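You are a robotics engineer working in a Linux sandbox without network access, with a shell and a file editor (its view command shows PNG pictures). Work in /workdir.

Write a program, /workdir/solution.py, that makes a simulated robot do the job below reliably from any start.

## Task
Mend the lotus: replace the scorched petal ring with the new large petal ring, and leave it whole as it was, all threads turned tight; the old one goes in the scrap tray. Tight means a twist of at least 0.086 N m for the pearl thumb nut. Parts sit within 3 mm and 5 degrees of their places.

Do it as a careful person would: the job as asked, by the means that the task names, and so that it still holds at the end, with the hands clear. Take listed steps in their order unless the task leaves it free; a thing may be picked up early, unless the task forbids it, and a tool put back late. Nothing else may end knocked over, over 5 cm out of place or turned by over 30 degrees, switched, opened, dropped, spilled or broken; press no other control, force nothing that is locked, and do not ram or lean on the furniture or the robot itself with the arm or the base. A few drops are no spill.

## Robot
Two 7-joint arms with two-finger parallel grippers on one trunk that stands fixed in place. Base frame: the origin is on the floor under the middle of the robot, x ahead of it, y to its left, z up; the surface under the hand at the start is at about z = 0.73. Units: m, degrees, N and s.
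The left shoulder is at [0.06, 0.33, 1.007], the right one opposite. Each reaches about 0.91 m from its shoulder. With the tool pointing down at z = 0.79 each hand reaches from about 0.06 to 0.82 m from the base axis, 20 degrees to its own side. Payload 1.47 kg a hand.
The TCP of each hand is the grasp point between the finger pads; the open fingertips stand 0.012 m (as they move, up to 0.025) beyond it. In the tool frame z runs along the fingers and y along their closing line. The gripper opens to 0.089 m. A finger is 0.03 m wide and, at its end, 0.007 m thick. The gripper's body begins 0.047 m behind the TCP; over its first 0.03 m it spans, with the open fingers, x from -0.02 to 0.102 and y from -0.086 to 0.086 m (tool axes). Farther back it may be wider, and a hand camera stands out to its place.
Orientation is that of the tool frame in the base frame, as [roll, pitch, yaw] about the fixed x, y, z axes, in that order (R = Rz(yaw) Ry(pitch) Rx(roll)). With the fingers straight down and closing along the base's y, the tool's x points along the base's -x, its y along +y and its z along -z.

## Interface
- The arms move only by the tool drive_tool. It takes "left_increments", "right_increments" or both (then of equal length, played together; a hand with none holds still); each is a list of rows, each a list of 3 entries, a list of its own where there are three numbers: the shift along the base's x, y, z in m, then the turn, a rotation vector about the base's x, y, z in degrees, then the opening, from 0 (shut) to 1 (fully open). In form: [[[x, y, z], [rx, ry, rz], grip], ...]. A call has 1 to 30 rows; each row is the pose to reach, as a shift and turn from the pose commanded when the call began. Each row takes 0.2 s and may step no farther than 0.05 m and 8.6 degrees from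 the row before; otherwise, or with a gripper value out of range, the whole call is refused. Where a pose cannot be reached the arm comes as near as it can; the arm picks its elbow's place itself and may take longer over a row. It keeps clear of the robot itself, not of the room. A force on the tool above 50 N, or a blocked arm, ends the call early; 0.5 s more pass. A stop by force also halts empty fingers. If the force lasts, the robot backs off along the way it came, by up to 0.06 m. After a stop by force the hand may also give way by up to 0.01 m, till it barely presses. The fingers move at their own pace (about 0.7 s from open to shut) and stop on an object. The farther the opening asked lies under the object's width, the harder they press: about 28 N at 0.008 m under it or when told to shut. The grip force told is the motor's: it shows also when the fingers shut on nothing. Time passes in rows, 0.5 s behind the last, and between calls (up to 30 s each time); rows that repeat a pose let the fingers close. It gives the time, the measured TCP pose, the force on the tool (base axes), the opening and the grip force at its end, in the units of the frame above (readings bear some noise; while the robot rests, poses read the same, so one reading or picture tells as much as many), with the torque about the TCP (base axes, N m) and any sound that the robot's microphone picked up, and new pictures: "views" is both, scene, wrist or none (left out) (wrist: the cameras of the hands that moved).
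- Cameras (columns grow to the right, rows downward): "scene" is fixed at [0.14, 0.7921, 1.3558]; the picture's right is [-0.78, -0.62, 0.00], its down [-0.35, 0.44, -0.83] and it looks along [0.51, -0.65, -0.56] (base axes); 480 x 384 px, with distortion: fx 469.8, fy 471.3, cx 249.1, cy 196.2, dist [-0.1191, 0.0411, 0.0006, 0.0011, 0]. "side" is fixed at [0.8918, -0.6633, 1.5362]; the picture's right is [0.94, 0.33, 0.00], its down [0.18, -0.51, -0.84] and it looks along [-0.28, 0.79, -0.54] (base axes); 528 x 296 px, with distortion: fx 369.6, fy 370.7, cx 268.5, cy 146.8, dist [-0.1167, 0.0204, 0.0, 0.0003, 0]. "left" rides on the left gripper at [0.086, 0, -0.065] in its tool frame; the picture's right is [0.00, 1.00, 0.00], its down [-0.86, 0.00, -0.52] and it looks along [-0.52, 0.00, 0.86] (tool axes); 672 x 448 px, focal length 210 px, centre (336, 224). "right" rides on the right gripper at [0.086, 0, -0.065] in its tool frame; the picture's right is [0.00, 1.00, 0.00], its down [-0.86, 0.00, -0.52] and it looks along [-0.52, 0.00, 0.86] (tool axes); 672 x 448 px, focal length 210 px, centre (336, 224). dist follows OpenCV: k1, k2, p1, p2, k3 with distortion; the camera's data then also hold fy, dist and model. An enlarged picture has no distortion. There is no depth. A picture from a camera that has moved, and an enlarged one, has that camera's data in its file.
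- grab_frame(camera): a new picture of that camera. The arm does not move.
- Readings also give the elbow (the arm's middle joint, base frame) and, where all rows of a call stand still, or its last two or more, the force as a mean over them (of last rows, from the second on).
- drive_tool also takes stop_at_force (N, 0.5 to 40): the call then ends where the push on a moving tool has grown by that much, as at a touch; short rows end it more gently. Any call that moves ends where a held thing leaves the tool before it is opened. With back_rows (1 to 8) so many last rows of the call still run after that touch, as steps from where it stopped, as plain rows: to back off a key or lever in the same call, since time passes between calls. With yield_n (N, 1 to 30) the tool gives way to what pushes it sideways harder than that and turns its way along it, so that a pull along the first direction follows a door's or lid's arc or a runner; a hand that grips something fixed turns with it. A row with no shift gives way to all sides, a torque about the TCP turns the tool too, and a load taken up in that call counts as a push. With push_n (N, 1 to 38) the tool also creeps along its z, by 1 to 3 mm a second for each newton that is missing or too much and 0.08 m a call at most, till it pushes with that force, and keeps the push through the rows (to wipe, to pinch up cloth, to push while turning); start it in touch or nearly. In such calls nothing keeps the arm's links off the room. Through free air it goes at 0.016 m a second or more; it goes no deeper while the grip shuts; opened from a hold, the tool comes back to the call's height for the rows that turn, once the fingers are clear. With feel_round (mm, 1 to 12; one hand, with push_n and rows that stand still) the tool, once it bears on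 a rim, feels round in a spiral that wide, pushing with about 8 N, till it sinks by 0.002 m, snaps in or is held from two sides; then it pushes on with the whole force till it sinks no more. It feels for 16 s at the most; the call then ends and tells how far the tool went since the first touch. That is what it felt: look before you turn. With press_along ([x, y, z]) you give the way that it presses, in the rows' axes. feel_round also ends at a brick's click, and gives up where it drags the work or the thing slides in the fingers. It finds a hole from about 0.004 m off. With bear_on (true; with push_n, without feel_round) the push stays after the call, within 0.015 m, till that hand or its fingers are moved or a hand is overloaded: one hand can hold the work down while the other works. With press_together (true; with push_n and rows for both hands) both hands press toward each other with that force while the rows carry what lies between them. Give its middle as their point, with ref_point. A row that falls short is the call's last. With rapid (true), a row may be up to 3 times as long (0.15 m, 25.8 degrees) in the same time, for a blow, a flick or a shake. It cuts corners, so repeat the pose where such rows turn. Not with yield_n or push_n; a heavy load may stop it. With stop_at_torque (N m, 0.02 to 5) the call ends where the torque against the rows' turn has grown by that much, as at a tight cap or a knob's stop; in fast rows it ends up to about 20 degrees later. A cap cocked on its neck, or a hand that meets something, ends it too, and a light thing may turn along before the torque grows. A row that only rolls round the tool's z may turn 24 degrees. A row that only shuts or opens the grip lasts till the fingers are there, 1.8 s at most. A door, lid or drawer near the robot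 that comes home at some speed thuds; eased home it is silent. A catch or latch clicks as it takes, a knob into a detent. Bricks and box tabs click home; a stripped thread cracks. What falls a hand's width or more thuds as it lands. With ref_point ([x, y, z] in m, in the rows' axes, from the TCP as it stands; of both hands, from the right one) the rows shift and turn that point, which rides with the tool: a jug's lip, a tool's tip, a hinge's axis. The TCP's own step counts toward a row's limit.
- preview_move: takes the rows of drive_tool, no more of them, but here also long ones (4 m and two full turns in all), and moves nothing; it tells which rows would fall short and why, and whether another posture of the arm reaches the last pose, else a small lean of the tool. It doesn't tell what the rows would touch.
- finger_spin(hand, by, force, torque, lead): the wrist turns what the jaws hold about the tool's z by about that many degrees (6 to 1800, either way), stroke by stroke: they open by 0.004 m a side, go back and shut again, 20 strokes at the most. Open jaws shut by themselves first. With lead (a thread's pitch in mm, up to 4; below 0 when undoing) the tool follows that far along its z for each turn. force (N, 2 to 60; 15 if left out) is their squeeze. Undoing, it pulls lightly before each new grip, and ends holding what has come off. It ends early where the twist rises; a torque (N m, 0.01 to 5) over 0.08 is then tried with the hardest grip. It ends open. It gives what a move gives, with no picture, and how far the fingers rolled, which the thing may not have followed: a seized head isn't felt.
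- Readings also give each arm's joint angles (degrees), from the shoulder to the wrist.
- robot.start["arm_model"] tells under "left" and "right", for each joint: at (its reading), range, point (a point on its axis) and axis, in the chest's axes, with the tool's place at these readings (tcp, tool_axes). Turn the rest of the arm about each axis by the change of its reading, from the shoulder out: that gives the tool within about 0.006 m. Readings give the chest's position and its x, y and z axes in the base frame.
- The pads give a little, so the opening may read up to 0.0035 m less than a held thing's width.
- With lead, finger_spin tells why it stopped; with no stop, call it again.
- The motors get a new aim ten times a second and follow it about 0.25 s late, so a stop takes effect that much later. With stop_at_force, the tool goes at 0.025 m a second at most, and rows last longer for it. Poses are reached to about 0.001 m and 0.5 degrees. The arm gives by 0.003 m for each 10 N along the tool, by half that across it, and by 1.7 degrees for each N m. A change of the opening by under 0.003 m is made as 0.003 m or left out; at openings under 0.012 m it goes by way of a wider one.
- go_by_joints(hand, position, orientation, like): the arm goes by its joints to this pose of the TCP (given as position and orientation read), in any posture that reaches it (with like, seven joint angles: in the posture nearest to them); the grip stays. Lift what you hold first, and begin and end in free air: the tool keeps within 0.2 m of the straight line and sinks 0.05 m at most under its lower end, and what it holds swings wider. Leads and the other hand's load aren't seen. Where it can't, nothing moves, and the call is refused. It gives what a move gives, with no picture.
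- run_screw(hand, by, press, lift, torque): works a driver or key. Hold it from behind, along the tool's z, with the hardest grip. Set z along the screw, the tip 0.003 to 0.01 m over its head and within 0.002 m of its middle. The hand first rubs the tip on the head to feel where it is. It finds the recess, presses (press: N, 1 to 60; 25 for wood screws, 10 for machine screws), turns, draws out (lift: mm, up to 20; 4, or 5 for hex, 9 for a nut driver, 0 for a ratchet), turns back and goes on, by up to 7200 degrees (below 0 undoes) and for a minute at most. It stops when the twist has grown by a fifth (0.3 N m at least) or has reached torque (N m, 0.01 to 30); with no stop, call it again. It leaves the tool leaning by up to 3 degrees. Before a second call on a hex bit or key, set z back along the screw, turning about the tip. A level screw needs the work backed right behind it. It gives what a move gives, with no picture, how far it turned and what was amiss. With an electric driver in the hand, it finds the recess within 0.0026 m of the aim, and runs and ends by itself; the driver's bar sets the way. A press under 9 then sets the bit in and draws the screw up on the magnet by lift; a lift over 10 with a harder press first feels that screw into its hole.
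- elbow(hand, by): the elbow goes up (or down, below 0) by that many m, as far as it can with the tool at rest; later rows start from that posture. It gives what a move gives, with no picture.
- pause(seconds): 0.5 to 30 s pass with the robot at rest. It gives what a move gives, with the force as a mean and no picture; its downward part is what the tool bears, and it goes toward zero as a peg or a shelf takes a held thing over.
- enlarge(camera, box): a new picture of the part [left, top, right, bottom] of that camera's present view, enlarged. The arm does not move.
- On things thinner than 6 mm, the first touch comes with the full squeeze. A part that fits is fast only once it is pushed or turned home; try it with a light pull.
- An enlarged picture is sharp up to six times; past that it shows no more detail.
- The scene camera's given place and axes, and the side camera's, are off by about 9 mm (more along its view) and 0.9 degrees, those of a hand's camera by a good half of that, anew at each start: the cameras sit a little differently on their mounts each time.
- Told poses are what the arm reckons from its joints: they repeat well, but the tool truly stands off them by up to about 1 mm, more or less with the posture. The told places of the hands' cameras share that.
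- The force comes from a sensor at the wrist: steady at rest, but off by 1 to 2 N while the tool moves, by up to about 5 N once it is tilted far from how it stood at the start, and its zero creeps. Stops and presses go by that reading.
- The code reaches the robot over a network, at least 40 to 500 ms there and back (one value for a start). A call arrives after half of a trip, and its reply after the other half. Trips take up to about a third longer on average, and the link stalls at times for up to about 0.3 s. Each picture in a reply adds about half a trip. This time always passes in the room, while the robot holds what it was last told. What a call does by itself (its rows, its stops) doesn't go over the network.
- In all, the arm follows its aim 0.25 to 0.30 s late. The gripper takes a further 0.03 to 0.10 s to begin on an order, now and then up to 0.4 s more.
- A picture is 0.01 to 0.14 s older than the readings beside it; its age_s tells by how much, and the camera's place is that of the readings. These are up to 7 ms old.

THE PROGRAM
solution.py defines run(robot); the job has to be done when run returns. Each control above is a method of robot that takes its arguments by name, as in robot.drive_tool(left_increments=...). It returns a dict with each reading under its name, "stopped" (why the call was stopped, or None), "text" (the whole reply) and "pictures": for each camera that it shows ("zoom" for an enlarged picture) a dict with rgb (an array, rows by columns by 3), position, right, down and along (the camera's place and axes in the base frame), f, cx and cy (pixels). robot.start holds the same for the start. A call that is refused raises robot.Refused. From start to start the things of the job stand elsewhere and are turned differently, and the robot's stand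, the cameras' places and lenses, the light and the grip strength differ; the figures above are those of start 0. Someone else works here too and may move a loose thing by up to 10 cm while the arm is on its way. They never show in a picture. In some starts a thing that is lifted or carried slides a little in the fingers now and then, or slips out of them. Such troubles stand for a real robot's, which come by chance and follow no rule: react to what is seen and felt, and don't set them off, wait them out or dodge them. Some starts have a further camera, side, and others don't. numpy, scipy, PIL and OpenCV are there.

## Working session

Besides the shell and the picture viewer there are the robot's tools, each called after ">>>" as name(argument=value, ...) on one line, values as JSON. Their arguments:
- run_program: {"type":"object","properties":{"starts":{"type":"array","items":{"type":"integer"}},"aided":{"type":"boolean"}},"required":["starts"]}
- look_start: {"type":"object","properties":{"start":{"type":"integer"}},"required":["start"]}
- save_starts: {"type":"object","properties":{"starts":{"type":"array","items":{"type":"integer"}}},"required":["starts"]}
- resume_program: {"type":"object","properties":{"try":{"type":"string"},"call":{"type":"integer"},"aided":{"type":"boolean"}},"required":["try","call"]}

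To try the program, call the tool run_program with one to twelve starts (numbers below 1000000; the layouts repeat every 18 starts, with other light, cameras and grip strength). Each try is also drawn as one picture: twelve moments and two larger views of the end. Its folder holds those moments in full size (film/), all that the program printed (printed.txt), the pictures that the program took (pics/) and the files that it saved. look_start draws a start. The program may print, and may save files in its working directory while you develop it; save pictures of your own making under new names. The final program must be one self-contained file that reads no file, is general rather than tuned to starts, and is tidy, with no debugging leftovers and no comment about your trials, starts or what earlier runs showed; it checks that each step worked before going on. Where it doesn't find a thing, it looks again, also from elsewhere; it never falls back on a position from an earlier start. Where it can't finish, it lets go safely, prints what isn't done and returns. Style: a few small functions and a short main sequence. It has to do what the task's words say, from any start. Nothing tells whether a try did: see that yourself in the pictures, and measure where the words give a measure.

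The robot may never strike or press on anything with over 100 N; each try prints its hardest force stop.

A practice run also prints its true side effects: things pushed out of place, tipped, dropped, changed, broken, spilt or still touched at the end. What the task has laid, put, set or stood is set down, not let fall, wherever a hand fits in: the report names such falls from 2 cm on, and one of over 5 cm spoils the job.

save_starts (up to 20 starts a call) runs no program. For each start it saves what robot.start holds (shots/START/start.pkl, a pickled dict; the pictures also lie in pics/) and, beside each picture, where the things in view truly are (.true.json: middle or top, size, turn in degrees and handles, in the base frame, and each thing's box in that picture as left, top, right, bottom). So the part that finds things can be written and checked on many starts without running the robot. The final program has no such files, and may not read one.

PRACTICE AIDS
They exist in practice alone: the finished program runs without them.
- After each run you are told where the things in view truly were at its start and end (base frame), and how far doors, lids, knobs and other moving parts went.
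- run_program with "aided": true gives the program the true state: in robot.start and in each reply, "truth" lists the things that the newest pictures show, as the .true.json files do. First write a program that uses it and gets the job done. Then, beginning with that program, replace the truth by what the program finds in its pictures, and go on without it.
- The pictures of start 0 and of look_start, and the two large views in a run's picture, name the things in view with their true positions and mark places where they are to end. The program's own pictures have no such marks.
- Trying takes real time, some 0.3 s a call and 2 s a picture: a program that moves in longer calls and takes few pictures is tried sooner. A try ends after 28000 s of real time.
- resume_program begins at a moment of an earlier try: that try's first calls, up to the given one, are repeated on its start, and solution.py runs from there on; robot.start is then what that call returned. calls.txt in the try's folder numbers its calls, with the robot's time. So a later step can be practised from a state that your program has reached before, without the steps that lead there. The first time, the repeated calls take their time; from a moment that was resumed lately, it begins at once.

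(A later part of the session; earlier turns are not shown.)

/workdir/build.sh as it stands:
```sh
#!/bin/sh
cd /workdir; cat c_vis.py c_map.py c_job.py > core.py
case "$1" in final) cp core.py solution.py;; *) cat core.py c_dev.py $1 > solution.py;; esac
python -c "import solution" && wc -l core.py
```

```bash
cd /workdir && cat c_vis.py c_map.py
```

```text
"""Mend the lotus: swap its scorched petal ring for the new one, with the left hand and its camera."""
from collections import namedtuple
from dataclasses import dataclass
from itertools import product

import cv2
import numpy as np
from scipy.interpolate import PchipInterpolator
from scipy.spatial.transform import Rotation

MM = 0.001
UP, LEVEL, NONE = np.array([[0.0, 0, 1], [1, 1, 0], [0, 0, 0]])
MIDDLE = UP * 0.01      # of a part, from its foot
UNTURNED = Rotation.identity()
SHOULDER = np.array([0.06, 0.33, 1.007])


class Unfinished(Exception):
    """The job cannot go on."""


class Mishap(Exception):
    """A step went wrong, and may be tried again."""


class Slipped(Mishap):
    """A part has left the fingers."""


# ---------------------------------------------------------------- geometry

@dataclass(frozen=True, eq=False)
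class Pose:
    at: np.ndarray
    turn: Rotation

    def __mul__(self, other):
        return Pose(self.place(other.at), self.turn * other.turn)

    def inv(self):
        return Pose(-self.turn.inv().apply(self.at), self.turn.inv())

    def place(self, points):
        return points @ self.turn.as_matrix().T + self.at

    def shifted(self, by):
        return Pose(self.at + by, self.turn)

    def raised_to(self, height):
        return Pose(self.at * LEVEL + UP * height, self.turn)

    def levelled(self, point=NONE):
        """An upright pose with the same yaw, at one of this pose's points."""
        return Pose(self.place(point), about('z', self.yaw))

    def nudged(self, step):
        """The pose shifted (mm) and turned (degrees) by six numbers."""
        return Pose(self.at + step[:3] * MM, Rotation.from_rotvec(step[3:], degrees=True) * self.turn)

    def step_to(self, other):
        """The shift and the turn (degrees) that lead to another pose."""
        return other.at - self.at, (other.turn * self.turn.inv()).as_rotvec(degrees=True)

    def is_near(self, other):
        shift, turn = self.step_to(other)
        return np.linalg.norm(shift) < 1.5 * MM and np.linalg.norm(turn) < 1

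    @property
    def tilt(self):
        return np.degrees(np.arccos(np.clip(self.turn.apply(UP)[2], -1, 1)))

    @property
    def yaw(self):
        x, y, _ = self.turn.apply([0, 1, 0])
        return np.degrees(np.arctan2(-x, y))


def about(axis, degrees):
    return Rotation.from_euler(axis, degrees, degrees=True)


def unit(vectors):
    return vectors / (np.linalg.norm(vectors, axis=-1, keepdims=True) + 1e-12)


def apart(a, b):
    """The level distance between points."""
    return np.linalg.norm(a[..., :2] - b[..., :2], axis=-1)


def wrapped(angle, period):
    return (angle + period / 2) % period - period / 2


# ---------------------------------------------------------------- shapes (mm, from the middle of the foot)

Shape = namedtuple('Shape', 'skin normals lines tangents facing dark')


def polar(r, angle, h):
    r, angle, h = np.broadcast_arrays(r, np.radians(angle), h)
    return np.stack([r * np.cos(angle), r * np.sin(angle), h], -1)


def resample(points, step):
    points = np.array(points, float)
    way = np.r_[0, np.cumsum(np.linalg.norm(np.diff(points, axis=0), axis=1))]
    count = max(2, round(way[-1] / step))
    return np.stack([np.interp((np.arange(count) + 0.5) / count * way[-1], way, c) for c in points.T], -1)


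def surface(grid):
    normals = unit(np.cross(np.gradient(grid, axis=1), np.gradient(grid, axis=0)))
    return grid.reshape(-1, 3), normals.reshape(-1, 3)


def lathe(profile, step=0.45, centre=0.0):
    r, h = resample(profile, step).T[:, :, None]
    return surface(polar(r, np.linspace(0, 360, int(2 * np.pi * r.max() / step)), h) + centre)


def ball(radius, centre):
    return lathe(polar(radius, np.linspace(-60, 88, 20), 0)[:, :2], 0.3, centre)


def line(points, facing=0.0, dark=False):
    return points, unit(np.gradient(points, axis=0)), np.broadcast_to(facing, points.shape), np.full(len(points), dark)


def edge(points, step=0.5):
    return line(resample(points, step))


def circle(r, h, centre=0.0):
    return edge(polar(r, np.arange(0, 361, 3), h) + centre)


def shape(skins, lines):
    """Skins give contours and hide what lies behind them; lines are edges or dark marks."""
    skin, normals = [np.concatenate(c) for c in zip(*skins)] or np.zeros((2, 0, 3))
    points, *rest = [np.concatenate(c) for c in zip(*lines)]
    return Shape(skin * MM, normals, points * MM, *rest)


def hub():
    return ([lathe([(3.3, 0), (7.6, 0), (7.6, 9), (4.3, 9), (3.3, 8.2), (3.3, 0)])],
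            [circle(r, h) for r in (7.6, 4.3) for h in (0, 9)])


def ring_shape(radius):
    skins, lines = hub()
    flare = PchipInterpolator([0.9, 1.5, 3.5, 6.5, 10, 14, 19], [0, 0.177, 0.482, 0.714, 0.883, 0.973, 1])

    def wall(angle, across, h, inset=0.0):
        slope = flare(h, 1) * (radius - 7.5)
        outward = unit(polar(1, angle + 22.5 * across, -slope))
        r = 7.5 + (radius - 7.5) * flare(h) * (1 - 0.055 * across ** 2)
        return polar(r, angle + 22.5 * across, h) - inset * outward, outward

    across, along = np.linspace(-1, 1, int(radius * 1.8) | 1), np.linspace(0, 1, int(radius * 2.8)) ** 1.5
    rim = np.interp(abs(across), [0, 0.25, 0.5, 0.75, 1], [19.5, 17.75, 16.55, 14.95, 12.55])
    for angle in range(0, 360, 45):
        skins.append(surface(wall(angle, across, 0.9 + (rim - 0.9) * along[:, None])[0]))
        lines.append(line(wall(angle, across, rim)[0]))
        for side, (inset, sign) in product((-1, 0, 1), ((0, 1), (0.7, -1))):
            h = 1.3 + (15.3 if side else 16.1) * along[::2]
            vein, outward = wall(angle, side * np.interp(h, [0, 12, 17], [0.544, 0.53, 0.272]), h, inset)
            lines.append(line(vein, sign * outward, dark=True))
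    return shape(skins, lines)


def crown_shape():
    skins, lines = hub()
    path = resample([(7.3, 0, 1.2), (9.5, 0, 2.25), (12.25, 0, 5.8), (13.65, 0, 16.3)], 0.5)
    outward = np.cross([0, 1, 0], unit(np.gradient(path, axis=0)))
    turn = np.linspace(0, 2 * np.pi, 13)[:, None]
    rib = path[:, None] + 0.76 * (outward[:, None] * np.cos(turn) + np.sin(turn) * [0, 1, 0])
    for angle in range(0, 360, 15):
        skins += [surface(rib @ about('z', angle).as_matrix().T), ball(1.36, polar(13.65, angle, 17.3))]
    return shape(skins, lines)


def pod_shape():
    profile = [(3.45, 0), (8.25, 0), (8.25, 7.8), (10.35, 7.8), (10.35, 18), (3.45, 18), (3.45, 0)]
    seeds = [circle(1.04, 18, polar(8.95, angle, 0)) for angle in range(0, 360, 36)]
    return shape([lathe(profile)], [circle(*corner) for corner in profile[:-1]] + seeds)


def nut_shape():
    profile = [(2.6, 0), (7.25, 0), (7.25, 3), (9.55, 3), (9.55, 12.1), (4, 12.1)]
    return shape([lathe(profile), ball(6.26, UP * 15.55)], [circle(7.25, 0), circle(9.4, 3), circle(9.25, 12.1)])


def tray_shape():
    angles = np.arange(0.5, 362, 3)
    corners = polar(40.5 * np.sqrt(2), angles // 90 * 90 + 45, 0)
    return shape([], [edge(corners + polar(12, angles, 23.5), 1.5)])


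def fingers_shape(opening):
    """The straight edges of both fingers in the tool's frame."""
    edges = np.array([
        [(11.5, 0.4, 22.8), (-11.5, 0.4, 22.8)], [(11, 0.4, -15.05), (-11, 0.4, -15.05)],
        [(14.9, 0.4, 20), (14.9, 0.4, -11)], [(-14.9, 0.4, 20), (-14.9, 0.4, -11)],
        [(15, 7.88, 21), (15, 7.88, 7)], [(14.7, 3.3, 23.35), (14.7, 7.3, 23.35)], [(8, 14.5, 8), (8, 14.5, -8)]])
    return shape([], [edge((ends + [0, opening / MM / 2, 0]) * [1, side, 1]) for ends in edges for side in (-1, 1)])


@dataclass(frozen=True, eq=False)
class Thing:
    name: str
    shape: Shape
    radius: float
    period: float           # it looks the same after this turn
    colour: tuple           # greenness, warmth and lightness beside the table's
    seat: float = 0.0       # height of its foot on the stem, from the tight nut's foot
    width: float = 0.0      # between the fingers
    bite: float = 0.0       # height of the fingertips over its foot
    belt: float = 0.0       # height of its widest band
    lies: tuple = ()        # the tilts at which it rests on its side
    flat: float = 0.0       # turn of the hand that gives each finger two petals


def ring(name, radius, colour, seat, width, bite):
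    return Thing(f'{name} petal ring', ring_shape(radius / MM), radius, 45, colour, seat, width, bite, 0.016, flat=22.5)


GOLD, COPPER, JADE, PEARL = (0.17, 1.0, -0.4), (-0.18, 1.15, -0.45), (0.25, 0.03, -0.2), (0.05, 0.6, 0.1)
NUT = Thing('pearl thumb nut', nut_shape(), 0.0095, 360, PEARL, 0.0, 0.0186, 0.0025, 0.008, (46, 90, 121))
POD = Thing('seed pod', pod_shape(), 0.0104, 36, JADE, -0.018, 0.020, 0.0105, 0.013, (72, 90))
CROWN = Thing('stamen crown', crown_shape(), 0.015, 15, GOLD, -0.027, 0.0283, 0.0115, 0.013, (50, 87))
SMALL = ring('small', 0.01875, COPPER, -0.036, 0.0352, 0.0115)
SILVER = ring('silver', 0.02385, (-0.13, 0.1, 0.2), -0.045, 0.0448, 0.0115)
NEW = ring('new', 0.0289, COPPER, -0.054, 0.0544, 0.008)
OLD = ring('scorched', 0.0289, (-0.17, 0.17, -1.15), -0.054, 0.0544, 0.008)
TRAY = Thing('scrap tray', tray_shape(), 0.055, 90, (-0.13, 0.12, 0.1))


# ---------------------------------------------------------------- fitting shapes to pictures

class View:
    """A picture with its camera; the hand fills its rows from the horizon on."""

    def __init__(self, picture, correction, nearest=NONE):
        self.rgb, self.f = picture['rgb'], picture['f']
        self.size = np.array(self.rgb.shape[1::-1])
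        self.centre = np.array([picture['cx'], picture['cy']]) - 0.5
        axes = np.array([picture['right'], picture['down'], picture['along']]).T
        self.camera = Pose(np.array(picture['position'], float), Rotation.from_matrix(axes)) * correction
        self.tone = cv2.GaussianBlur(np.sqrt(self.rgb.astype(np.float32) + 4), (0, 0), 1.0)
        self.horizon = self.project(nearest)[1]

    def project(self, points):
        seen = (points - self.camera.at) @ self.camera.turn.as_matrix()
        return self.centre + self.f * seen[..., :2] / np.maximum(seen[..., 2:], MM)

    def scale(self, point):
        """Pixels to the millimetre at a point."""
        return self.f * MM / max(0.03, self.camera.inv().place(point)[2])

    def meet(self, pixel, height):
        ray = self.camera.turn.apply(np.r_[(pixel - self.centre) / self.f, 1])
        return self.camera.at + ray * (height - self.camera.at[2]) / ray[2]

    def shows(self, pixels):
        return ((pixels > 2) & (pixels < self.size - 3)).all(-1)


def sample(image, pixels):
    return cv2.remap(image, pixels.astype(np.float32), None, cv2.INTER_LINEAR, borderMode=cv2.BORDER_REPLICATE)


def unhidden(eye, points, skin):
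    """Which points the skin leaves in sight, by a coarse depth picture."""
    if not len(skin):
        return np.ones(len(points), bool)
    rays = np.r_[points, skin] - eye
    depth = np.linalg.norm(rays, axis=1)
    sideways = np.linalg.svd(eye[None])[2][1:]
    cells = (rays @ sideways.T * (np.linalg.norm(eye) / depth / (0.6 * MM))[:, None] // 1).astype(int)
    cells -= cells.min(0) - 3
    nearest = np.full(cells.max(0) + 4, 9, np.float32)
    np.minimum.at(nearest, tuple(cells[len(points):].T), depth[len(points):].astype(np.float32))
    nearest = cv2.dilate(cv2.erode(nearest, np.ones((3, 3))), np.ones((5, 5)))
    return depth[:len(points)] < nearest[tuple(cells[:len(points)].T)] + 1.2 * MM


def outline(view, shape, pose):
    """What a view shows of a shape: points on it, their pixels, the normals there, and which are dark marks."""
    eye = pose.inv().place(view.camera.at)
    slant = np.einsum('ij,ij->i', unit(eye - shape.skin), shape.normals)
    limb = np.flatnonzero(slant[:-1] * slant[1:] < 0)
    limb += abs(slant[limb + 1]) < abs(slant[limb])
    limb = limb[abs(slant[limb]) < 0.3]
    front = np.sum(unit(eye - shape.lines) * shape.facing, 1) >= 0.2 * shape.dark
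    points = np.r_[shape.skin[limb], shape.lines[front]]
    tangents = np.r_[unit(np.cross(eye - shape.skin[limb], shape.normals[limb])), shape.tangents[front]]
    dark = np.r_[np.zeros(len(limb), bool), shape.dark[front]]
    keep = unhidden(eye, points, shape.skin)
    pixels = view.project(pose.place(points[keep]))
    along = unit(view.project(pose.place(points[keep] + tangents[keep] * 0.1 * MM)) - pixels)
    return points[keep], pixels, along[:, ::-1] * [-1, 1], dark[keep]


def grain(view, shrink, faint):
    """The direction of the picture's edges as a doubled angle, weighted by how clear they are."""
    tone = cv2.resize(view.tone, None, fx=shrink, fy=shrink, interpolation=cv2.INTER_AREA)
    gx, gy = cv2.Scharr(tone, -1, 1, 0) / 32, cv2.Scharr(tone, -1, 0, 1) / 32
    xx, yy, xy = (cv2.GaussianBlur(a.sum(2), (0, 0), 0.7) for a in (gx * gx, gy * gy, gx * gy))
    return np.dstack([xx - yy, 2 * xy]) / (xx + yy + faint)[..., None]


def slide(view, shape, poses, reach, cell=0.5, faint=0.03):
    """Slide each pose over the picture to where its outline lies best; give (score, pose), best first."""
    if not poses:
        return []
    scale = view.scale(poses[0].at)
    shrink = min(1.0, 1 / (scale * cell))
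    n = int(reach / MM * scale * shrink) + 1
    field = np.pad(grain(view, shrink, faint), [(2 * n, 2 * n), (2 * n, 2 * n), (0, 0)])
    found = []
    for pose in poses:
        _, pixels, normals, _ = outline(view, shape, pose)
        cells = np.round((pixels + 0.5) * shrink - 0.5).astype(int) + n
        inside = ((cells >= 0) & (cells < np.array(field.shape[1::-1]) - 2 * n)).all(1)
        if inside.mean() > 0.5:
            low, high = cells[inside].min(0), cells[inside].max(0) + 1
            x, y = normals[inside].T
            stamp = np.zeros((*(high - low)[::-1], 2), np.float32)
            np.add.at(stamp, tuple((cells[inside] - low).T[::-1]), np.c_[x * x - y * y, 2 * x * y] / len(cells))
            window = field[low[1]:high[1] + 2 * n, low[0]:high[0] + 2 * n]
            _, score, _, spot = cv2.minMaxLoc(cv2.matchTemplate(window, stamp, cv2.TM_CCORR))
            at = view.meet(view.project(pose.at) + (np.array(spot) - n) / shrink, pose.at[2])
            found.append((score, Pose(at, pose.turn)))
    return sorted(found, key=lambda match: -match[0])


def nearest_edges(view, pixels, normals, dark, reach):
    """How far along its normal the next clear edge or dark mark lies from each pixel, and how clear it is."""
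    steps = np.arange(-reach - 2, reach + 2.1, 0.5)
    cut = sample(view.tone, pixels[:, None] + normals[:, None] * steps[:, None])
    slope = np.linalg.norm(cut[:, 5:-3] - cut[:, 3:-5], axis=2)
    dip = np.maximum(0, (cut[:, 8:] + cut[:, :-8] - 2 * cut[:, 4:-4]).mean(2))
    clear, steps = np.where(dark[:, None], dip / 2, slope), steps[4:-4]
    peaks = clear[:, 1:-1] * (clear[:, 1:-1] >= np.maximum(clear[:, 2:], clear[:, :-2]))
    rows, k = np.arange(len(pixels)), np.argmax(np.sqrt(peaks) * np.exp(-(steps[1:-1] / reach) ** 2), 1)
    a, b, c = (clear[rows, k + d] for d in range(3))
    offset = steps[k + 1] + np.clip(0.25 * (a - c) / (a - 2 * b + c - 1e-9), -0.25, 0.25)
    return offset, view.shows(pixels) * peaks[rows, k] ** 2 / (peaks[rows, k] ** 2 + 0.03)


def refine(view, shape, pose, spread):
    """Pull a pose onto the edges; spread says how far (mm, degrees) it may be off. Gives (score, pose)."""
    step, prior = np.zeros(6), 1 / np.square(spread)
    scale = view.scale(pose.at)
    for reach in (1.2, 1.0, 0.8, 0.6, 0.45, 0.3, 0.3):
        points, pixels, normals, dark = outline(view, shape, pose.nudged(step))
        gaps, clear = nearest_edges(view, pixels, normals, dark, max(2, round(reach * scale)))
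        shifts = [view.project(pose.nudged(step + 0.1 * way).place(points)) - pixels for way in np.eye(6)]
        effect, gaps, change = np.sum(np.array(shifts) * normals, 2).T * 10 / scale, gaps / scale, np.zeros(6)
        for _ in range(4):
            weighted = effect.T * 10 * clear / (1 + ((gaps - effect @ change) / (reach / 3)) ** 2) ** 2
            change = np.linalg.solve(weighted @ effect + np.diag(prior), weighted @ gaps - prior * step)
        step += change
    return np.mean(clear * np.exp(-((gaps - effect @ change) / 0.17) ** 2)), pose.nudged(step)


def fit(view, shape, poses, reach, spread):
    """The best (score, pose) of a shape near any of some guesses."""
    rough = [pose for _, pose in slide(view, shape, poses, reach)[:5]]
    matches = [refine(view, shape, pose, spread) for _, pose in slide(view, shape, rough, 2 * MM)[:4]]
    return max(matches, key=lambda match: match[0], default=(0, None))


def resting(thing, at, turn):
    """The pose of a thing that rests, turned so, on a level surface with its middle over a point."""
    middle = turn.apply(MIDDLE) * LEVEL
    return Pose(at - middle - UP * min(turn.apply(thing.shape.skin)[:, 2], default=0), turn)


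def standing(thing, tilt=0):
    """The turns that an upright or upturned thing may have."""
    step = min(10, 0.08 / thing.radius + 1) if thing.period < 360 else 360
    return [about('z', yaw) * about('y', tilt) for yaw in np.arange(0, thing.period, step)]


def toppled(thing):
    """The turns that a fallen part may have."""
    rolls = np.arange(3) * thing.period / 3 if thing.period < 360 else [0]
    return standing(thing, 180) + [about('z', yaw) * about('y', tilt) * about('z', roll)
                                   for yaw, tilt, roll in product(range(0, 360, 8), thing.lies, rolls)]


def leaning(pose):
    """Poses near a resting one, for a part that leans on something."""
    middle = pose.place(MIDDLE)
    return [Pose(middle + UP * tilt * 0.35 * MM, Rotation.from_rotvec(polar(tilt, way, 0), degrees=True))
            * pose.shifted(-middle) for tilt in (8, 16) for way in range(0, 360, 30)]


# ---------------------------------------------------------------- the table, by its colours

TABLE = 0.73
CELL = 0.002
UNSEEN, TAKEN, MAT, BARE = range(4)


def colours(rgb):
    """Greenness, warmth and lightness; a shadow changes the first two only a little."""
    red, green, blue = np.log(rgb.astype(np.float32) + 6).transpose(2, 0, 1)
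    return np.dstack([green - (red + blue) / 2, red - blue, (red + green + blue) / 3])


def blurred(image, size):
    return cv2.GaussianBlur(image.astype(np.float32), (0, 0), size / CELL)


def distance_to(mask):
    return cv2.distanceTransform((~mask).astype(np.uint8), cv2.DIST_L2, 5) * CELL


class Table:
    """A map of what the camera has seen on the table."""

    def __init__(self):
        self.cells = np.mgrid[0.1:1.0:CELL, -0.3:0.7:CELL, 0:1].reshape(3, 450, 500).transpose(1, 2, 0) + UP * TABLE
        self.kind = np.full(self.cells.shape[:2], UNSEEN)
        self.large = np.zeros(self.kind.shape, bool)    # such as the floor, or the leaflet and the wall, which are tall
        self.to_tall = np.ones(self.kind.shape)
        self.colour = np.zeros(3)

    def from_above(self, view, height):
        """The colours and the kinds of ground that a view shows at a height over each cell."""
        pixels = view.project(self.cells + UP * height)
        seen = view.shows(pixels) & (pixels[..., 1] < view.horizon)
        colour = sample(colours(cv2.GaussianBlur(view.rgb, (0, 0), 1.2)), pixels)
        greenest = np.percentile(colour[seen][:, 0], 85)
        self.colour = np.median(colour[seen & (abs(colour[..., 0] - greenest) < 0.04)], 0)
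        green, warm, light = (colour - self.colour).transpose(2, 0, 1)
        gleam = cv2.morphologyEx(np.float32(light), cv2.MORPH_TOPHAT, np.ones((15, 15)))
        bare = (green > -0.065) & (green < 0.12) & (abs(warm) < 0.35) & (gleam < 0.22)
        mat = (green < -0.1) & (warm < 0.05 + 1.2 * (green + 0.1)) & (abs(light + 0.2) < 0.7)
        ground = cv2.morphologyEx(np.uint8(bare | mat), cv2.MORPH_CLOSE, np.ones((4, 4))) > 0
        kind = np.select([~seen, ~ground, cv2.medianBlur(np.uint8(bare), 5) > 0], [UNSEEN, TAKEN, BARE], MAT)
        return colour - self.colour, kind

    def update(self, view):
        _, kind = self.from_above(view, 0)
        self.kind = np.where(kind == UNSEEN, self.kind, kind)
        self.large = (self.kind == TAKEN) & (distance_to(distance_to(self.kind > TAKEN) > 0.08) < 0.085)
        self.to_tall = distance_to(self.large & (self.cells[..., 0] > 0.35))

    def to_things(self, but, pose):
        """For each cell, the distance to the next thing, but for one at some pose."""
        ignored = apart(self.cells, pose.place(MIDDLE)) < 1.3 * but.radius + 0.012 if but else False
        return distance_to((self.kind == TAKEN) & np.logical_not(ignored))

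    def likely(self, view, colour, radius, height, near=None):
        """Places that show a patch of some colour and size, the likeliest first."""
        shown, kind = self.from_above(view, height)
        like = np.exp(-np.sum(((blurred(shown, 0.003) - colour) / [0.25, 0.6, 1.2]) ** 2, 2)) * (kind == TAKEN)
        score = blurred(like, 0.55 * radius) - blurred(np.maximum(like, 0.25 * (kind == TAKEN)), 1.6 * radius)
        score *= (apart(self.cells, SHOULDER) < 0.85) * ~self.large
        if near is not None:
            score *= np.exp(-apart(self.cells, near) / 0.3)
        return self.peaks(score, radius + 0.012, 0.04)

    def peaks(self, score, spacing, least):
        """Up to six places with the highest scores, some way apart."""
        places = []
        while len(places) < 6 and score.max() > least:
            places.append(self.cells[np.unravel_index(score.argmax(), score.shape)])
            score = score * (apart(self.cells, places[-1]) > spacing)
        return places

    def under(self, values, points):
        index = np.clip((points[..., :2] - self.cells[0, 0, :2]) // CELL, 0, np.array(values.shape) - 1).astype(int)
        return values[index[..., 0], index[..., 1]]
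```

```bash
cd /workdir && cp c_job.py c_job_v5.py && sed -i 's/^TIGHT = 0.13 .*/TIGHT = 0.16                    # N m, well over the 0.086 that the task asks/' c_job.py && grep -n "^TIGHT" c_job.py && ./build.sh final && awk 'length > 120 {print FILENAME": "FNR}' solution.py; python -m pyflakes solution.py 2>&1 | head; grep -n "open(\|truth\|imwrite\|\.save(\|pickle" solution.py; grep -n "#" solution.py | grep -v -- "-------"; md5sum solution.py; cp solution.py final_v1.py
```

```text
617:TIGHT = 0.16                    # N m, well over the 0.086 that the task asks
1309 core.py
python3.13: No module named pyflakes
13:MIDDLE = UP * 0.01      # of a part, from its foot
214:    period: float           # it looks the same after this turn
215:    colour: tuple           # greenness, warmth and lightness beside the table's
216:    seat: float = 0.0       # height of its foot on the stem, from the tight nut's foot
217:    width: float = 0.0      # between the fingers
218:    bite: float = 0.0       # height of the fingertips over its foot
219:    belt: float = 0.0       # height of its widest band
220:    lies: tuple = ()        # the tilts at which it rests on its side
221:    flat: float = 0.0       # turn of the hand that gives each finger two petals
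428:        self.large = np.zeros(self.kind.shape, bool)    # such as the floor, or the leaflet and the wall, which are tall
553:        self.last = {}          # where things were last held or seen
554:        self.dropped = set()    # parts that slipped and have not been set down since
673:LOTUS_OUTLINE = [(0.057, 0.02), (0.04, 0.045), (0.03, 0.1), (0.01, 0.13)]       # radius and height
686:        self.stem = None        # the tight nut's foot
687:        self.seats = {}         # where the parts belong on the stem
688:        self.failures = []      # poses of the hand at which something went wrong
689:        self.misses = 0         # failed tries in a row at picking a part up
690:        self.strokes = 0        # that it took to get the nut off
1094:WOUND, UNWOUND = 25, 325        # the wrist's twist at the ends of a stroke
1095:TIGHT = 0.16                    # N m, well over the 0.086 that the task asks
729c904d07db335ded46b57eec79c8bb  solution.py
```

>>> run_program(starts=[48,49,50,51,52,53,54,55,56,57,58,59])

```text
start 48: the program ran to its end; ended at 697 s after 417 calls; force stops 0; side effects: none; picture: runs/033_start48/film.png
truly, at the start (base frame, m): large petal ring middle [0.642, 0.389, 0.741], turned 131.0 degrees; silver petal ring middle [0.598, 0.18, 0.804], turned -67.0 degrees; small petal ring middle [0.598, 0.18, 0.813], turned -90.0 degrees; gilt stamen crown middle [0.598, 0.18, 0.822], turned -67.0 degrees; jade seed pod middle [0.598, 0.18, 0.831], turned -90.0 degrees; pearl thumb nut middle [0.598, 0.18, 0.851], turned -90.0 degrees; scorched petal ring middle [0.598, 0.18, 0.795], turned -90.0 degrees; scrap dish top [0.708, 0.061, 0.734], turned -110.0 degrees; long roller middle [0.575, -0.141, 0.761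], turned -180.0 degrees; short roller middle [0.647, -0.13, 0.761], turned -180.0 degrees; roller rest middle [0.61, -0.14, 0.746], turned -90.0 degrees
truly, at the end (base frame, m): large petal ring middle [0.598, 0.18, 0.795], turned 90.0 degrees; silver petal ring middle [0.598, 0.18, 0.804], turned -68.0 degrees; small petal ring middle [0.598, 0.18, 0.813], turned -90.0 degrees; gilt stamen crown middle [0.598, 0.18, 0.822], turned -38.0 degrees; jade seed pod middle [0.598, 0.18, 0.831], turned -90.0 degrees; pearl thumb nut middle [0.598, 0.18, 0.851], turned 162.0 degrees; scorched petal ring middle [0.707, 0.061, 0.743], turned -82.0 degrees; scrap dish top [0.708, 0.061, 0.734], turned -110.0 degrees; scrap tray middle [0.708, 0.061, 0.742], turned -110.0 degrees; long roller middle [0.575, -0.141, 0.761], turned -180.0 degrees
The lotus is mended, and the scorched ring lies in the scrap tray.

start 49: the program ran to its end; ended at 660 s after 407 calls; force stops 0; side effects: none; picture: runs/033_start49/film.png
truly, at the start (base frame, m): large petal ring middle [0.68, 0.264, 0.741], turned 141.0 degrees; silver petal ring middle [0.598, 0.08, 0.804], turned -67.0 degrees; small petal ring middle [0.598, 0.08, 0.813], turned -90.0 degrees; gilt stamen crown middle [0.598, 0.08, 0.822], turned -67.0 degrees; jade seed pod middle [0.598, 0.08, 0.831], turned -90.0 degrees; pearl thumb nut middle [0.598, 0.08, 0.851], turned -90.0 degrees; scorched petal ring middle [0.598, 0.08, 0.795], turned -90.0 degrees; scrap dish top [0.656, -0.049, 0.734], turned -72.0 degrees; long roller middle [0.575, -0.241, 0.761], turned -180.0 degrees; short roller middle [0.647, -0.23, 0.761], turned -180.0 degrees; roller rest middle [0.61, -0.24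, 0.746], turned -90.0 degrees; index card middle [0.21, 0.62, 0.926], turned 0.0 degrees; scrap tray middle [0.656, -0.049, 0.742], turned -72.0 degrees
truly, at the end (base frame, m): large petal ring middle [0.598, 0.08, 0.795], turned 135.0 degrees; silver petal ring middle [0.598, 0.08, 0.804], turned -67.0 degrees; small petal ring middle [0.598, 0.08, 0.813], turned -90.0 degrees; gilt stamen crown middle [0.598, 0.08, 0.822], turned -68.0 degrees; jade seed pod middle [0.598, 0.079, 0.831], turned -90.0 degrees; pearl thumb nut middle [0.598, 0.08, 0.851], turned 128.0 degrees; scorched petal ring middle [0.658, -0.048, 0.743], turned -53.0 degrees; scrap dish top [0.656, -0.049, 0.734], turned -72.0 degrees; long roller middle [0.575, -0.241, 0.761], turned -180.0 degrees; roller rest middle [0.61, -0.24, 0.746], turned -90.0 degrees; lotus leaflet middle [0.877, 0.177, 0.863], turned -102.0 degrees; short roller middle [0.647, -0.23, 0.761], turned -180.0 degrees; scrap tray middle [0.656, -0.049, 0.742], turned -72.0 degrees
The lotus is mended, and the scorched ring lies in the scrap tray.

start 50: the program ran to its end; ended at 712 s after 414 calls; force stops 0; side effects: none; picture: runs/033_start50/film.png
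truly, at the start (base frame, m): large petal ring middle [0.635, 0.291, 0.741], turned -41.0 degrees; silver petal ring middle [0.648, 0.13, 0.804], turned -67.0 degrees; small petal ring middle [0.648, 0.13, 0.813], turned -90.0 degrees; gilt stamen crown middle [0.648, 0.13, 0.822], turned -67.0 degrees; jade seed pod middle [0.648, 0.13, 0.831], turned -90.0 degrees; pearl thumb nut middle [0.648, 0.13, 0.851], turned -90.0 degrees; scorched petal ring middle [0.648, 0.13, 0.795], turned -90.0 degrees; scrap dish top [0.783, 0.216, 0.736], turned -5.0 degrees; index card middle [0.26, 0.67, 0.926], turned 0.0 degrees; long roller middle [0.625, -0.191, 0.761], turned -180.0 degrees; short roller middle [0.697, -0.18, 0.761], turned -180.0 degrees; roller rest middle [0.66, -0.19, 0.746], turned -90.0 degrees
truly, at the end (base frame, m): large petal ring middle [0.648, 0.13, 0.795], turned -45.0 degrees; silver petal ring middle [0.648, 0.13, 0.804], turned -68.0 degrees; small petal ring middle [0.648, 0.13, 0.813], turned -92.0 degrees; gilt stamen crown middle [0.648, 0.13, 0.822], turned -53.0 degrees; jade seed pod middle [0.648, 0.13, 0.831], turned -90.0 degrees; pearl thumb nut middle [0.648, 0.13, 0.851], turned 141.0 degrees; scorched petal ring middle [0.785, 0.219, 0.745], turned -67.0 degrees; scrap dish top [0.783, 0.216, 0.736], turned -5.0 degrees; scrap tray middle [0.783, 0.216, 0.744], turned -5.0 degrees; long roller middle [0.625, -0.191, 0.761], turned -180.0 degrees
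The lotus is mended, and the scorched ring lies in the scrap tray.

start 51: the program ran to its end; ended at 773 s after 438 calls; force stops 0; side effects: none; picture: runs/033_start51/film.png
truly, at the start (base frame, m): large petal ring middle [0.741, 0.09, 0.739], turned 103.0 degrees; silver petal ring middle [0.598, 0.08, 0.804], turned -67.0 degrees; small petal ring middle [0.598, 0.08, 0.813], turned -90.0 degrees; gilt stamen crown middle [0.598, 0.08, 0.822], turned -67.0 degrees; jade seed pod middle [0.598, 0.08, 0.831], turned -90.0 degrees; pearl thumb nut middle [0.598, 0.08, 0.851], turned -90.0 degrees; scorched petal ring middle [0.598, 0.08, 0.795], turned -90.0 degrees; scrap dish top [0.549, -0.031, 0.734], turned -86.0 degrees; long roller middle [0.575, -0.241, 0.761], turned -180.0 degrees; scrap tray middle [0.549, -0.031, 0.742], turned -86.0 degrees
truly, at the end (base frame, m): large petal ring middle [0.598, 0.08, 0.795], turned 90.0 degrees; silver petal ring middle [0.598, 0.08, 0.804], turned -112.0 degrees; small petal ring middle [0.598, 0.079, 0.813], turned -90.0 degrees; gilt stamen crown middle [0.598, 0.08, 0.822], turned 66.0 degrees; jade seed pod middle [0.598, 0.08, 0.831], turned -90.0 degrees; pearl thumb nut middle [0.598, 0.08, 0.851], turned 123.0 degrees; scorched petal ring middle [0.547, -0.032, 0.743], turned -68.0 degrees; scrap dish top [0.549, -0.032, 0.734], turned -85.0 degrees; long roller middle [0.575, -0.241, 0.761], turned -180.0 degrees; scrap tray middle [0.549, -0.032, 0.742], turned -85.0 degrees; roller rest middle [0.61, -0.24, 0.746], turned -90.0 degrees; short roller middle [0.647, -0.23, 0.761], turned -180.0 degrees
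the stamen crown slipped out of the fingers; trying again
The lotus is mended, and the scorched ring lies in the scrap tray.

start 52: the program ran to its end; ended at 784 s after 470 calls; force stops 0; side effects: none; picture: runs/033_start52/film.png
truly, at the start (base frame, m): large petal ring middle [0.776, 0.088, 0.739], turned 145.0 degrees; silver petal ring middle [0.648, 0.08, 0.804], turned -67.0 degrees; small petal ring middle [0.648, 0.08, 0.813], turned -90.0 degrees; gilt stamen crown middle [0.648, 0.08, 0.822], turned -67.0 degrees; jade seed pod middle [0.648, 0.08, 0.831], turned -90.0 degrees; pearl thumb nut middle [0.648, 0.08, 0.851], turned -90.0 degrees; scorched petal ring middle [0.648, 0.08, 0.795], turned -90.0 degrees; scrap dish top [0.667, -0.041, 0.734], turned -90.0 degrees; long roller middle [0.625, -0.241, 0.761], turned -180.0 degrees
truly, at the end (base frame, m): large petal ring middle [0.648, 0.08, 0.795], turned 45.0 degrees; silver petal ring middle [0.648, 0.08, 0.804], turned -68.0 degrees; small petal ring middle [0.648, 0.08, 0.813], turned -90.0 degrees; gilt stamen crown middle [0.648, 0.08, 0.822], turned -68.0 degrees; jade seed pod middle [0.648, 0.08, 0.831], turned -90.0 degrees; pearl thumb nut middle [0.648, 0.08, 0.851], turned 129.0 degrees; scorched petal ring middle [0.663, -0.041, 0.743], turned -68.0 degrees; scrap dish top [0.667, -0.041, 0.734], turned -90.0 degrees; long roller middle [0.625, -0.241, 0.761], turned -180.0 degrees; scrap tray middle [0.667, -0.041, 0.742], turned -90.0 degrees
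the new petal ring lies out of reach; trying again
the new petal ring sits askew in the fingers; trying again
the new petal ring slipped out of the fingers; trying again
The lotus is mended, and the scorched ring lies in the scrap tray.

start 53: the program ran to its end; ended at 857 s after 416 calls; force stops 0; side effects: none; picture: runs/033_start53/film.png
truly, at the start (base frame, m): large petal ring middle [0.569, 0.428, 0.741], turned -174.0 degrees; silver petal ring middle [0.548, 0.18, 0.804], turned -67.0 degrees; small petal ring middle [0.548, 0.18, 0.813], turned -90.0 degrees; gilt stamen crown middle [0.548, 0.18, 0.822], turned -67.0 degrees; jade seed pod middle [0.548, 0.18, 0.831], turned -90.0 degrees; pearl thumb nut middle [0.548, 0.18, 0.851], turned -90.0 degrees; scorched petal ring middle [0.548, 0.18, 0.795], turned -90.0 degrees; scrap dish top [0.694, 0.109, 0.734], turned 1.0 degrees; long roller middle [0.525, -0.141, 0.761], turned -180.0 degrees; short roller middle [0.597, -0.13, 0.761], turned -180.0 degrees; roller rest middle [0.56, -0.14, 0.746], turned -90.0 degrees; index card middle [0.16, 0.72, 0.926], turned 0.0 degrees
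truly, at the end (base frame, m): large petal ring middle [0.548, 0.18, 0.795], turned 180.0 degrees; silver petal ring middle [0.548, 0.18, 0.804], turned -68.0 degrees; small petal ring middle [0.548, 0.18, 0.813], turned -90.0 degrees; gilt stamen crown middle [0.548, 0.18, 0.822], turned -68.0 degrees; jade seed pod middle [0.548, 0.18, 0.831], turned -90.0 degrees; pearl thumb nut middle [0.548, 0.18, 0.851], turned 164.0 degrees; scorched petal ring middle [0.693, 0.109, 0.743], turned -68.0 degrees; scrap dish top [0.694, 0.109, 0.734], turned 1.0 degrees; scrap tray middle [0.694, 0.109, 0.742], turned 1.0 degrees; long roller middle [0.525, -0.141, 0.761], turned -180.0 degrees; lotus leaflet middle [0.871, 0.208, 0.863], turned -88.0 degrees; roller rest middle [0.56, -0.14, 0.746], turned -90.0 degrees; short roller middle [0.597, -0.13, 0.761], turned -180.0 degrees
The lotus is mended, and the scorched ring lies in the scrap tray.

start 54: the program ran to its end; ended at 729 s after 428 calls; force stops 0; side effects: none; picture: runs/033_start54/film.png
truly, at the start (base frame, m): large petal ring middle [0.645, 0.502, 0.739], turned -42.0 degrees; silver petal ring middle [0.598, 0.18, 0.804], turned -67.0 degrees; small petal ring middle [0.598, 0.18, 0.813], turned -90.0 degrees; gilt stamen crown middle [0.598, 0.18, 0.822], turned -67.0 degrees; jade seed pod middle [0.598, 0.18, 0.831], turned -90.0 degrees; pearl thumb nut middle [0.598, 0.18, 0.851], turned -90.0 degrees; scorched petal ring middle [0.598, 0.18, 0.795], turned -90.0 degrees; scrap dish top [0.71, 0.109, 0.734], turned -99.0 degrees; long roller middle [0.575, -0.141, 0.761], turned -180.0 degrees; short roller middle [0.647, -0.13, 0.761], turned -180.0 degrees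; roller rest middle [0.61, -0.14, 0.746], turned -90.0 degrees; white nylon saddle middle [0.733, -0.14, 0.749], turned -90.0 degrees; bronze bearing middle [0.733, -0.07, 0.739], turned -90.0 degrees; black pressure block middle [0.733, -0.21, 0.739], turned -90.0 degrees; scrap tray middle [0.71, 0.109, 0.742], turned -99.0 degrees; index card middle [0.21, 0.72, 0.926], turned 0.0 degrees
truly, at the end (base frame, m): large petal ring middle [0.598, 0.18, 0.795], turned -90.0 degrees; silver petal ring middle [0.598, 0.18, 0.804], turned -68.0 degrees; small petal ring middle [0.598, 0.179, 0.813], turned -90.0 degrees; gilt stamen crown middle [0.598, 0.18, 0.822], turned -68.0 degrees; jade seed pod middle [0.598, 0.18, 0.831], turned -91.0 degrees; pearl thumb nut middle [0.598, 0.18, 0.851], turned 165.0 degrees; scorched petal ring middle [0.711, 0.109, 0.743], turned -83.0 degrees; scrap dish top [0.71, 0.109, 0.734], turned -99.0 degrees; scrap tray middle [0.71, 0.109, 0.742], turned -99.0 degrees; long roller middle [0.575, -0.141, 0.761], turned -180.0 degrees
The lotus is mended, and the scorched ring lies in the scrap tray.

start 55: the program ran to its end; ended at 2856 s after 1793 calls; force stops 0; side effects: none; picture: runs/033_start55/film.png
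truly, at the start (base frame, m): large petal ring middle [0.592, 0.103, 0.739], turned -9.0 degrees; silver petal ring middle [0.698, 0.08, 0.804], turned -67.0 degrees; small petal ring middle [0.698, 0.08, 0.813], turned -90.0 degrees; gilt stamen crown middle [0.698, 0.08, 0.822], turned -67.0 degrees; jade seed pod middle [0.698, 0.08, 0.831], turned -90.0 degrees; pearl thumb nut middle [0.698, 0.08, 0.851], turned -90.0 degrees; scorched petal ring middle [0.698, 0.08, 0.795], turned -90.0 degrees; scrap dish top [0.665, -0.042, 0.734], turned -79.0 degrees
truly, at the end (base frame, m): large petal ring middle [0.698, 0.08, 0.795], turned 45.0 degrees; silver petal ring middle [0.698, 0.08, 0.804], turned -68.0 degrees; small petal ring middle [0.698, 0.08, 0.813], turned -45.0 degrees; gilt stamen crown middle [0.698, 0.08, 0.822], turned -68.0 degrees; jade seed pod middle [0.698, 0.08, 0.831], turned -55.0 degrees; pearl thumb nut middle [0.698, 0.08, 0.851], turned -65.0 degrees; scorched petal ring middle [0.662, -0.042, 0.743], turned -53.0 degrees; scrap dish top [0.665, -0.042, 0.734], turned -79.0 degrees; scrap tray middle [0.665, -0.042, 0.742], turned -79.0 degrees
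the fingers missed the pearl thumb nut; trying again
the pearl thumb nut slipped out of the fingers; trying again
the pearl thumb nut slipped out of the fingers; trying again
the pearl thumb nut slipped out of the fingers; trying again
the pearl thumb nut slipped out of the fingers; trying again
the pearl thumb nut slipped out of the fingers; trying again
the pearl thumb nut slipped out of the fingers; trying again
the pearl thumb nut does not come off; trying again
The lotus is mended, and the scorched ring lies in the scrap tray.

start 56: the program ran to its end; ended at 873 s after 468 calls; force stops 0; side effects: none; picture: runs/033_start56/film.png
truly, at the start (base frame, m): large petal ring middle [0.766, 0.169, 0.741], turned -164.0 degrees; silver petal ring middle [0.648, 0.08, 0.804], turned -67.0 degrees; small petal ring middle [0.648, 0.08, 0.813], turned -90.0 degrees; gilt stamen crown middle [0.648, 0.08, 0.822], turned -67.0 degrees; jade seed pod middle [0.648, 0.08, 0.831], turned -90.0 degrees; pearl thumb nut middle [0.648, 0.08, 0.851], turned -90.0 degrees; scorched petal ring middle [0.648, 0.08, 0.795], turned -90.0 degrees; scrap dish top [0.577, -0.038, 0.734], turned -69.0 degrees; scrap tray middle [0.577, -0.038, 0.742], turned -69.0 degrees
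truly, at the end (base frame, m): large petal ring middle [0.648, 0.08, 0.795], turned 90.0 degrees; silver petal ring middle [0.648, 0.08, 0.804], turned -68.0 degrees; small petal ring middle [0.648, 0.08, 0.813], turned -90.0 degrees; gilt stamen crown middle [0.648, 0.08, 0.822], turned -68.0 degrees; jade seed pod middle [0.648, 0.08, 0.831], turned -88.0 degrees; pearl thumb nut middle [0.648, 0.08, 0.851], turned 145.0 degrees; scorched petal ring middle [0.576, -0.039, 0.743], turned -52.0 degrees; scrap dish top [0.577, -0.038, 0.734], turned -69.0 degrees; scrap tray middle [0.577, -0.038, 0.742], turned -69.0 degrees; long roller middle [0.625, -0.241, 0.761], turned -180.0 degrees
the small petal ring is no longer where it was; trying again
The lotus is mended, and the scorched ring lies in the scrap tray.

start 57: the program ran to its end; ended at 800 s after 470 calls; force stops 0; side effects: none; picture: runs/033_start57/film.png
truly, at the start (base frame, m): large petal ring middle [0.68, 0.299, 0.741], turned -130.0 degrees; silver petal ring middle [0.648, 0.13, 0.804], turned -67.0 degrees; small petal ring middle [0.648, 0.13, 0.813], turned -90.0 degrees; gilt stamen crown middle [0.648, 0.13, 0.822], turned -67.0 degrees; jade seed pod middle [0.648, 0.13, 0.831], turned -90.0 degrees; pearl thumb nut middle [0.648, 0.13, 0.851], turned -90.0 degrees; scorched petal ring middle [0.648, 0.13, 0.795], turned -90.0 degrees; scrap dish top [0.767, 0.104, 0.734], turned 148.0 degrees; long roller middle [0.625, -0.191, 0.761], turned -180.0 degrees; index card middle [0.26, 0.67, 0.926], turned 0.0 degrees; roller rest middle [0.66, -0.19, 0.746], turned -90.0 degrees; short roller middle [0.697, -0.18, 0.761], turned -180.0 degrees
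truly, at the end (base frame, m): large petal ring middle [0.648, 0.13, 0.795], turned -135.0 degrees; silver petal ring middle [0.648, 0.13, 0.804], turned -68.0 degrees; small petal ring middle [0.648, 0.13, 0.813], turned -91.0 degrees; gilt stamen crown middle [0.648, 0.13, 0.822], turned -68.0 degrees; jade seed pod middle [0.648, 0.13, 0.831], turned -90.0 degrees; pearl thumb nut middle [0.648, 0.13, 0.851], turned -149.0 degrees; scorched petal ring middle [0.767, 0.103, 0.743], turned -97.0 degrees; scrap dish top [0.767, 0.104, 0.734], turned 148.0 degrees; scrap tray middle [0.767, 0.104, 0.742], turned 148.0 degrees; long roller middle [0.625, -0.191, 0.761], turned -180.0 degrees
the pearl thumb nut slipped out of the fingers; trying again
The lotus is mended, and the scorched ring lies in the scrap tray.

start 58: the program ran to its end; ended at 699 s after 395 calls; force stops 0; side effects: lotus pod on the floor; picture: runs/033_start58/film.png
truly, at the start (base frame, m): large petal ring middle [0.588, 0.265, 0.741], turned -158.0 degrees; silver petal ring middle [0.598, 0.08, 0.804], turned -67.0 degrees; small petal ring middle [0.598, 0.08, 0.813], turned -90.0 degrees; gilt stamen crown middle [0.598, 0.08, 0.822], turned -67.0 degrees; jade seed pod middle [0.598, 0.08, 0.831], turned -90.0 degrees; pearl thumb nut middle [0.598, 0.08, 0.851], turned -90.0 degrees; scorched petal ring middle [0.598, 0.08, 0.795], turned -90.0 degrees; scrap dish top [0.699, 0.036, 0.734], turned 174.0 degrees; long roller middle [0.575, -0.241, 0.761], turned -180.0 degrees; short roller middle [0.647, -0.23, 0.761], turned -180.0 degrees; roller rest middle [0.61, -0.24, 0.746], turned -90.0 degrees; index card middle [0.21, 0.62, 0.926], turned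 0.0 degrees
truly, at the end (base frame, m): 
the seed pod slipped out of the fingers; it may have moved the part below
The job is not done: the seed pod is not to be seen.

start 59: the program ran to its end; ended at 668 s after 425 calls; force stops 0; side effects: none; picture: runs/033_start59/film.png
truly, at the start (base frame, m): large petal ring middle [0.622, 0.213, 0.741], turned -22.0 degrees; silver petal ring middle [0.648, 0.08, 0.804], turned -67.0 degrees; small petal ring middle [0.648, 0.08, 0.813], turned -90.0 degrees; gilt stamen crown middle [0.648, 0.08, 0.822], turned -67.0 degrees; jade seed pod middle [0.648, 0.08, 0.831], turned -90.0 degrees; pearl thumb nut middle [0.648, 0.08, 0.851], turned -90.0 degrees; scorched petal ring middle [0.648, 0.08, 0.795], turned -90.0 degrees; scrap dish top [0.694, -0.072, 0.734], turned -94.0 degrees; long roller middle [0.625, -0.241, 0.761], turned -180.0 degrees
truly, at the end (base frame, m): large petal ring middle [0.648, 0.08, 0.795], turned -45.0 degrees; silver petal ring middle [0.648, 0.08, 0.804], turned -68.0 degrees; small petal ring middle [0.648, 0.08, 0.813], turned -90.0 degrees; gilt stamen crown middle [0.648, 0.08, 0.822], turned -83.0 degrees; jade seed pod middle [0.648, 0.08, 0.831], turned -90.0 degrees; pearl thumb nut middle [0.648, 0.08, 0.851], turned 143.0 degrees; scorched petal ring middle [0.693, -0.073, 0.743], turned 23.0 degrees; scrap dish top [0.694, -0.072, 0.734], turned -94.0 degrees; long roller middle [0.625, -0.241, 0.761], turned -180.0 degrees
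The lotus is mended, and the scorched ring lies in the scrap tray.
```

```bash
cd /workdir; ls runs/033_start58 runs/033_start58/film; ls runs/033_start58/pics | wc -l; cat runs/033_start58/printed.txt; sed -n 1,5p runs/033_start58/calls.txt; echo ...; tail -90 runs/033_start58/calls.txt | cut -c1-220
```

```text
runs/033_start58:
calls.txt
film
film.png
pics
printed.txt
solution.py

runs/033_start58/film:
00_0s.png
01_27s.png
02_63s.png
03_88s.png
04_125s.png
05_158s.png
06_222s.png
07_281s.png
08_391s.png
09_490s.png
10_640s.png
11_699s.png
204
the seed pod slipped out of the fingers; it may have moved the part below
The job is not done: the seed pod is not to be seen.
1 4.7 s drive_tool
2 5.7 s drive_tool
3 7.8 s go_by_joints
4 8.7 s drive_tool
5 10.3 s drive_tool
...
306 495.3 s drive_tool
307 497.3 s drive_tool
308 499.1 s drive_tool
309 500.0 s drive_tool
310 503.5 s drive_tool
311 503.7 s enlarge
312 505.9 s drive_tool
313 506.8 s drive_tool
314 507.7 s drive_tool
315 508.7 s drive_tool
316 509.6 s drive_tool
317 510.5 s drive_tool
318 511.4 s drive_tool
319 512.4 s drive_tool
320 513.3 s drive_tool
321 515.2 s drive_tool
322 517.1 s drive_tool
323 518.4 s drive_tool
324 519.6 s drive_tool
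325 520.7 s drive_tool
326 520.9 s enlarge
327 524.1 s drive_tool
328 524.2 s grab_frame
329 525.6 s enlarge
330 529.8 s drive_tool
331 530.0 s grab_frame
332 531.6 s drive_tool
333 533.5 s drive_tool
334 533.8 s enlarge
335 535.1 s drive_tool
336 537.2 s drive_tool
337 539.1 s drive_tool
338 540.1 s drive_tool
339 542.7 s drive_tool
340 544.0 s drive_tool
341 545.7 s drive_tool
342 547.8 s go_by_joints
343 549.9 s drive_tool
344 553.0 s drive_tool
345 553.2 s enlarge
346 555.1 s drive_tool
347 555.3 s enlarge
348 559.9 s drive_tool
349 560.1 s enlarge
350 565.0 s drive_tool
351 565.2 s grab_frame
352 566.0 s enlarge
353 569.3 s enlarge
354 572.6 s enlarge
355 575.9 s enlarge
356 581.8 s drive_tool
357 582.0 s grab_frame
358 582.8 s enlarge
359 586.2 s enlarge
360 591.0 s drive_tool
361 591.2 s grab_frame
362 592.0 s enlarge
363 595.4 s enlarge
364 601.8 s drive_tool
365 601.9 s grab_frame
366 602.7 s enlarge
367 606.8 s enlarge
368 614.2 s drive_tool
369 616.9 s drive_tool
370 617.1 s grab_frame
371 617.9 s enlarge
372 621.6 s enlarge
373 629.0 s drive_tool
374 631.6 s drive_tool
375 631.8 s grab_frame
376 632.6 s enlarge
377 636.2 s enlarge
378 640.0 s enlarge
379 644.5 s elbow
380 648.6 s drive_tool
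381 648.8 s grab_frame
382 649.8 s enlarge
383 657.7 s drive_tool
384 660.0 s drive_tool
385 660.2 s grab_frame
386 661.4 s enlarge
387 665.4 s enlarge
388 671.2 s enlarge
389 679.8 s drive_tool
390 684.2 s drive_tool
391 686.5 s drive_tool
392 686.7 s grab_frame
393 687.8 s enlarge
394 692.6 s drive_tool
395 699.0 s go_by_joints
```

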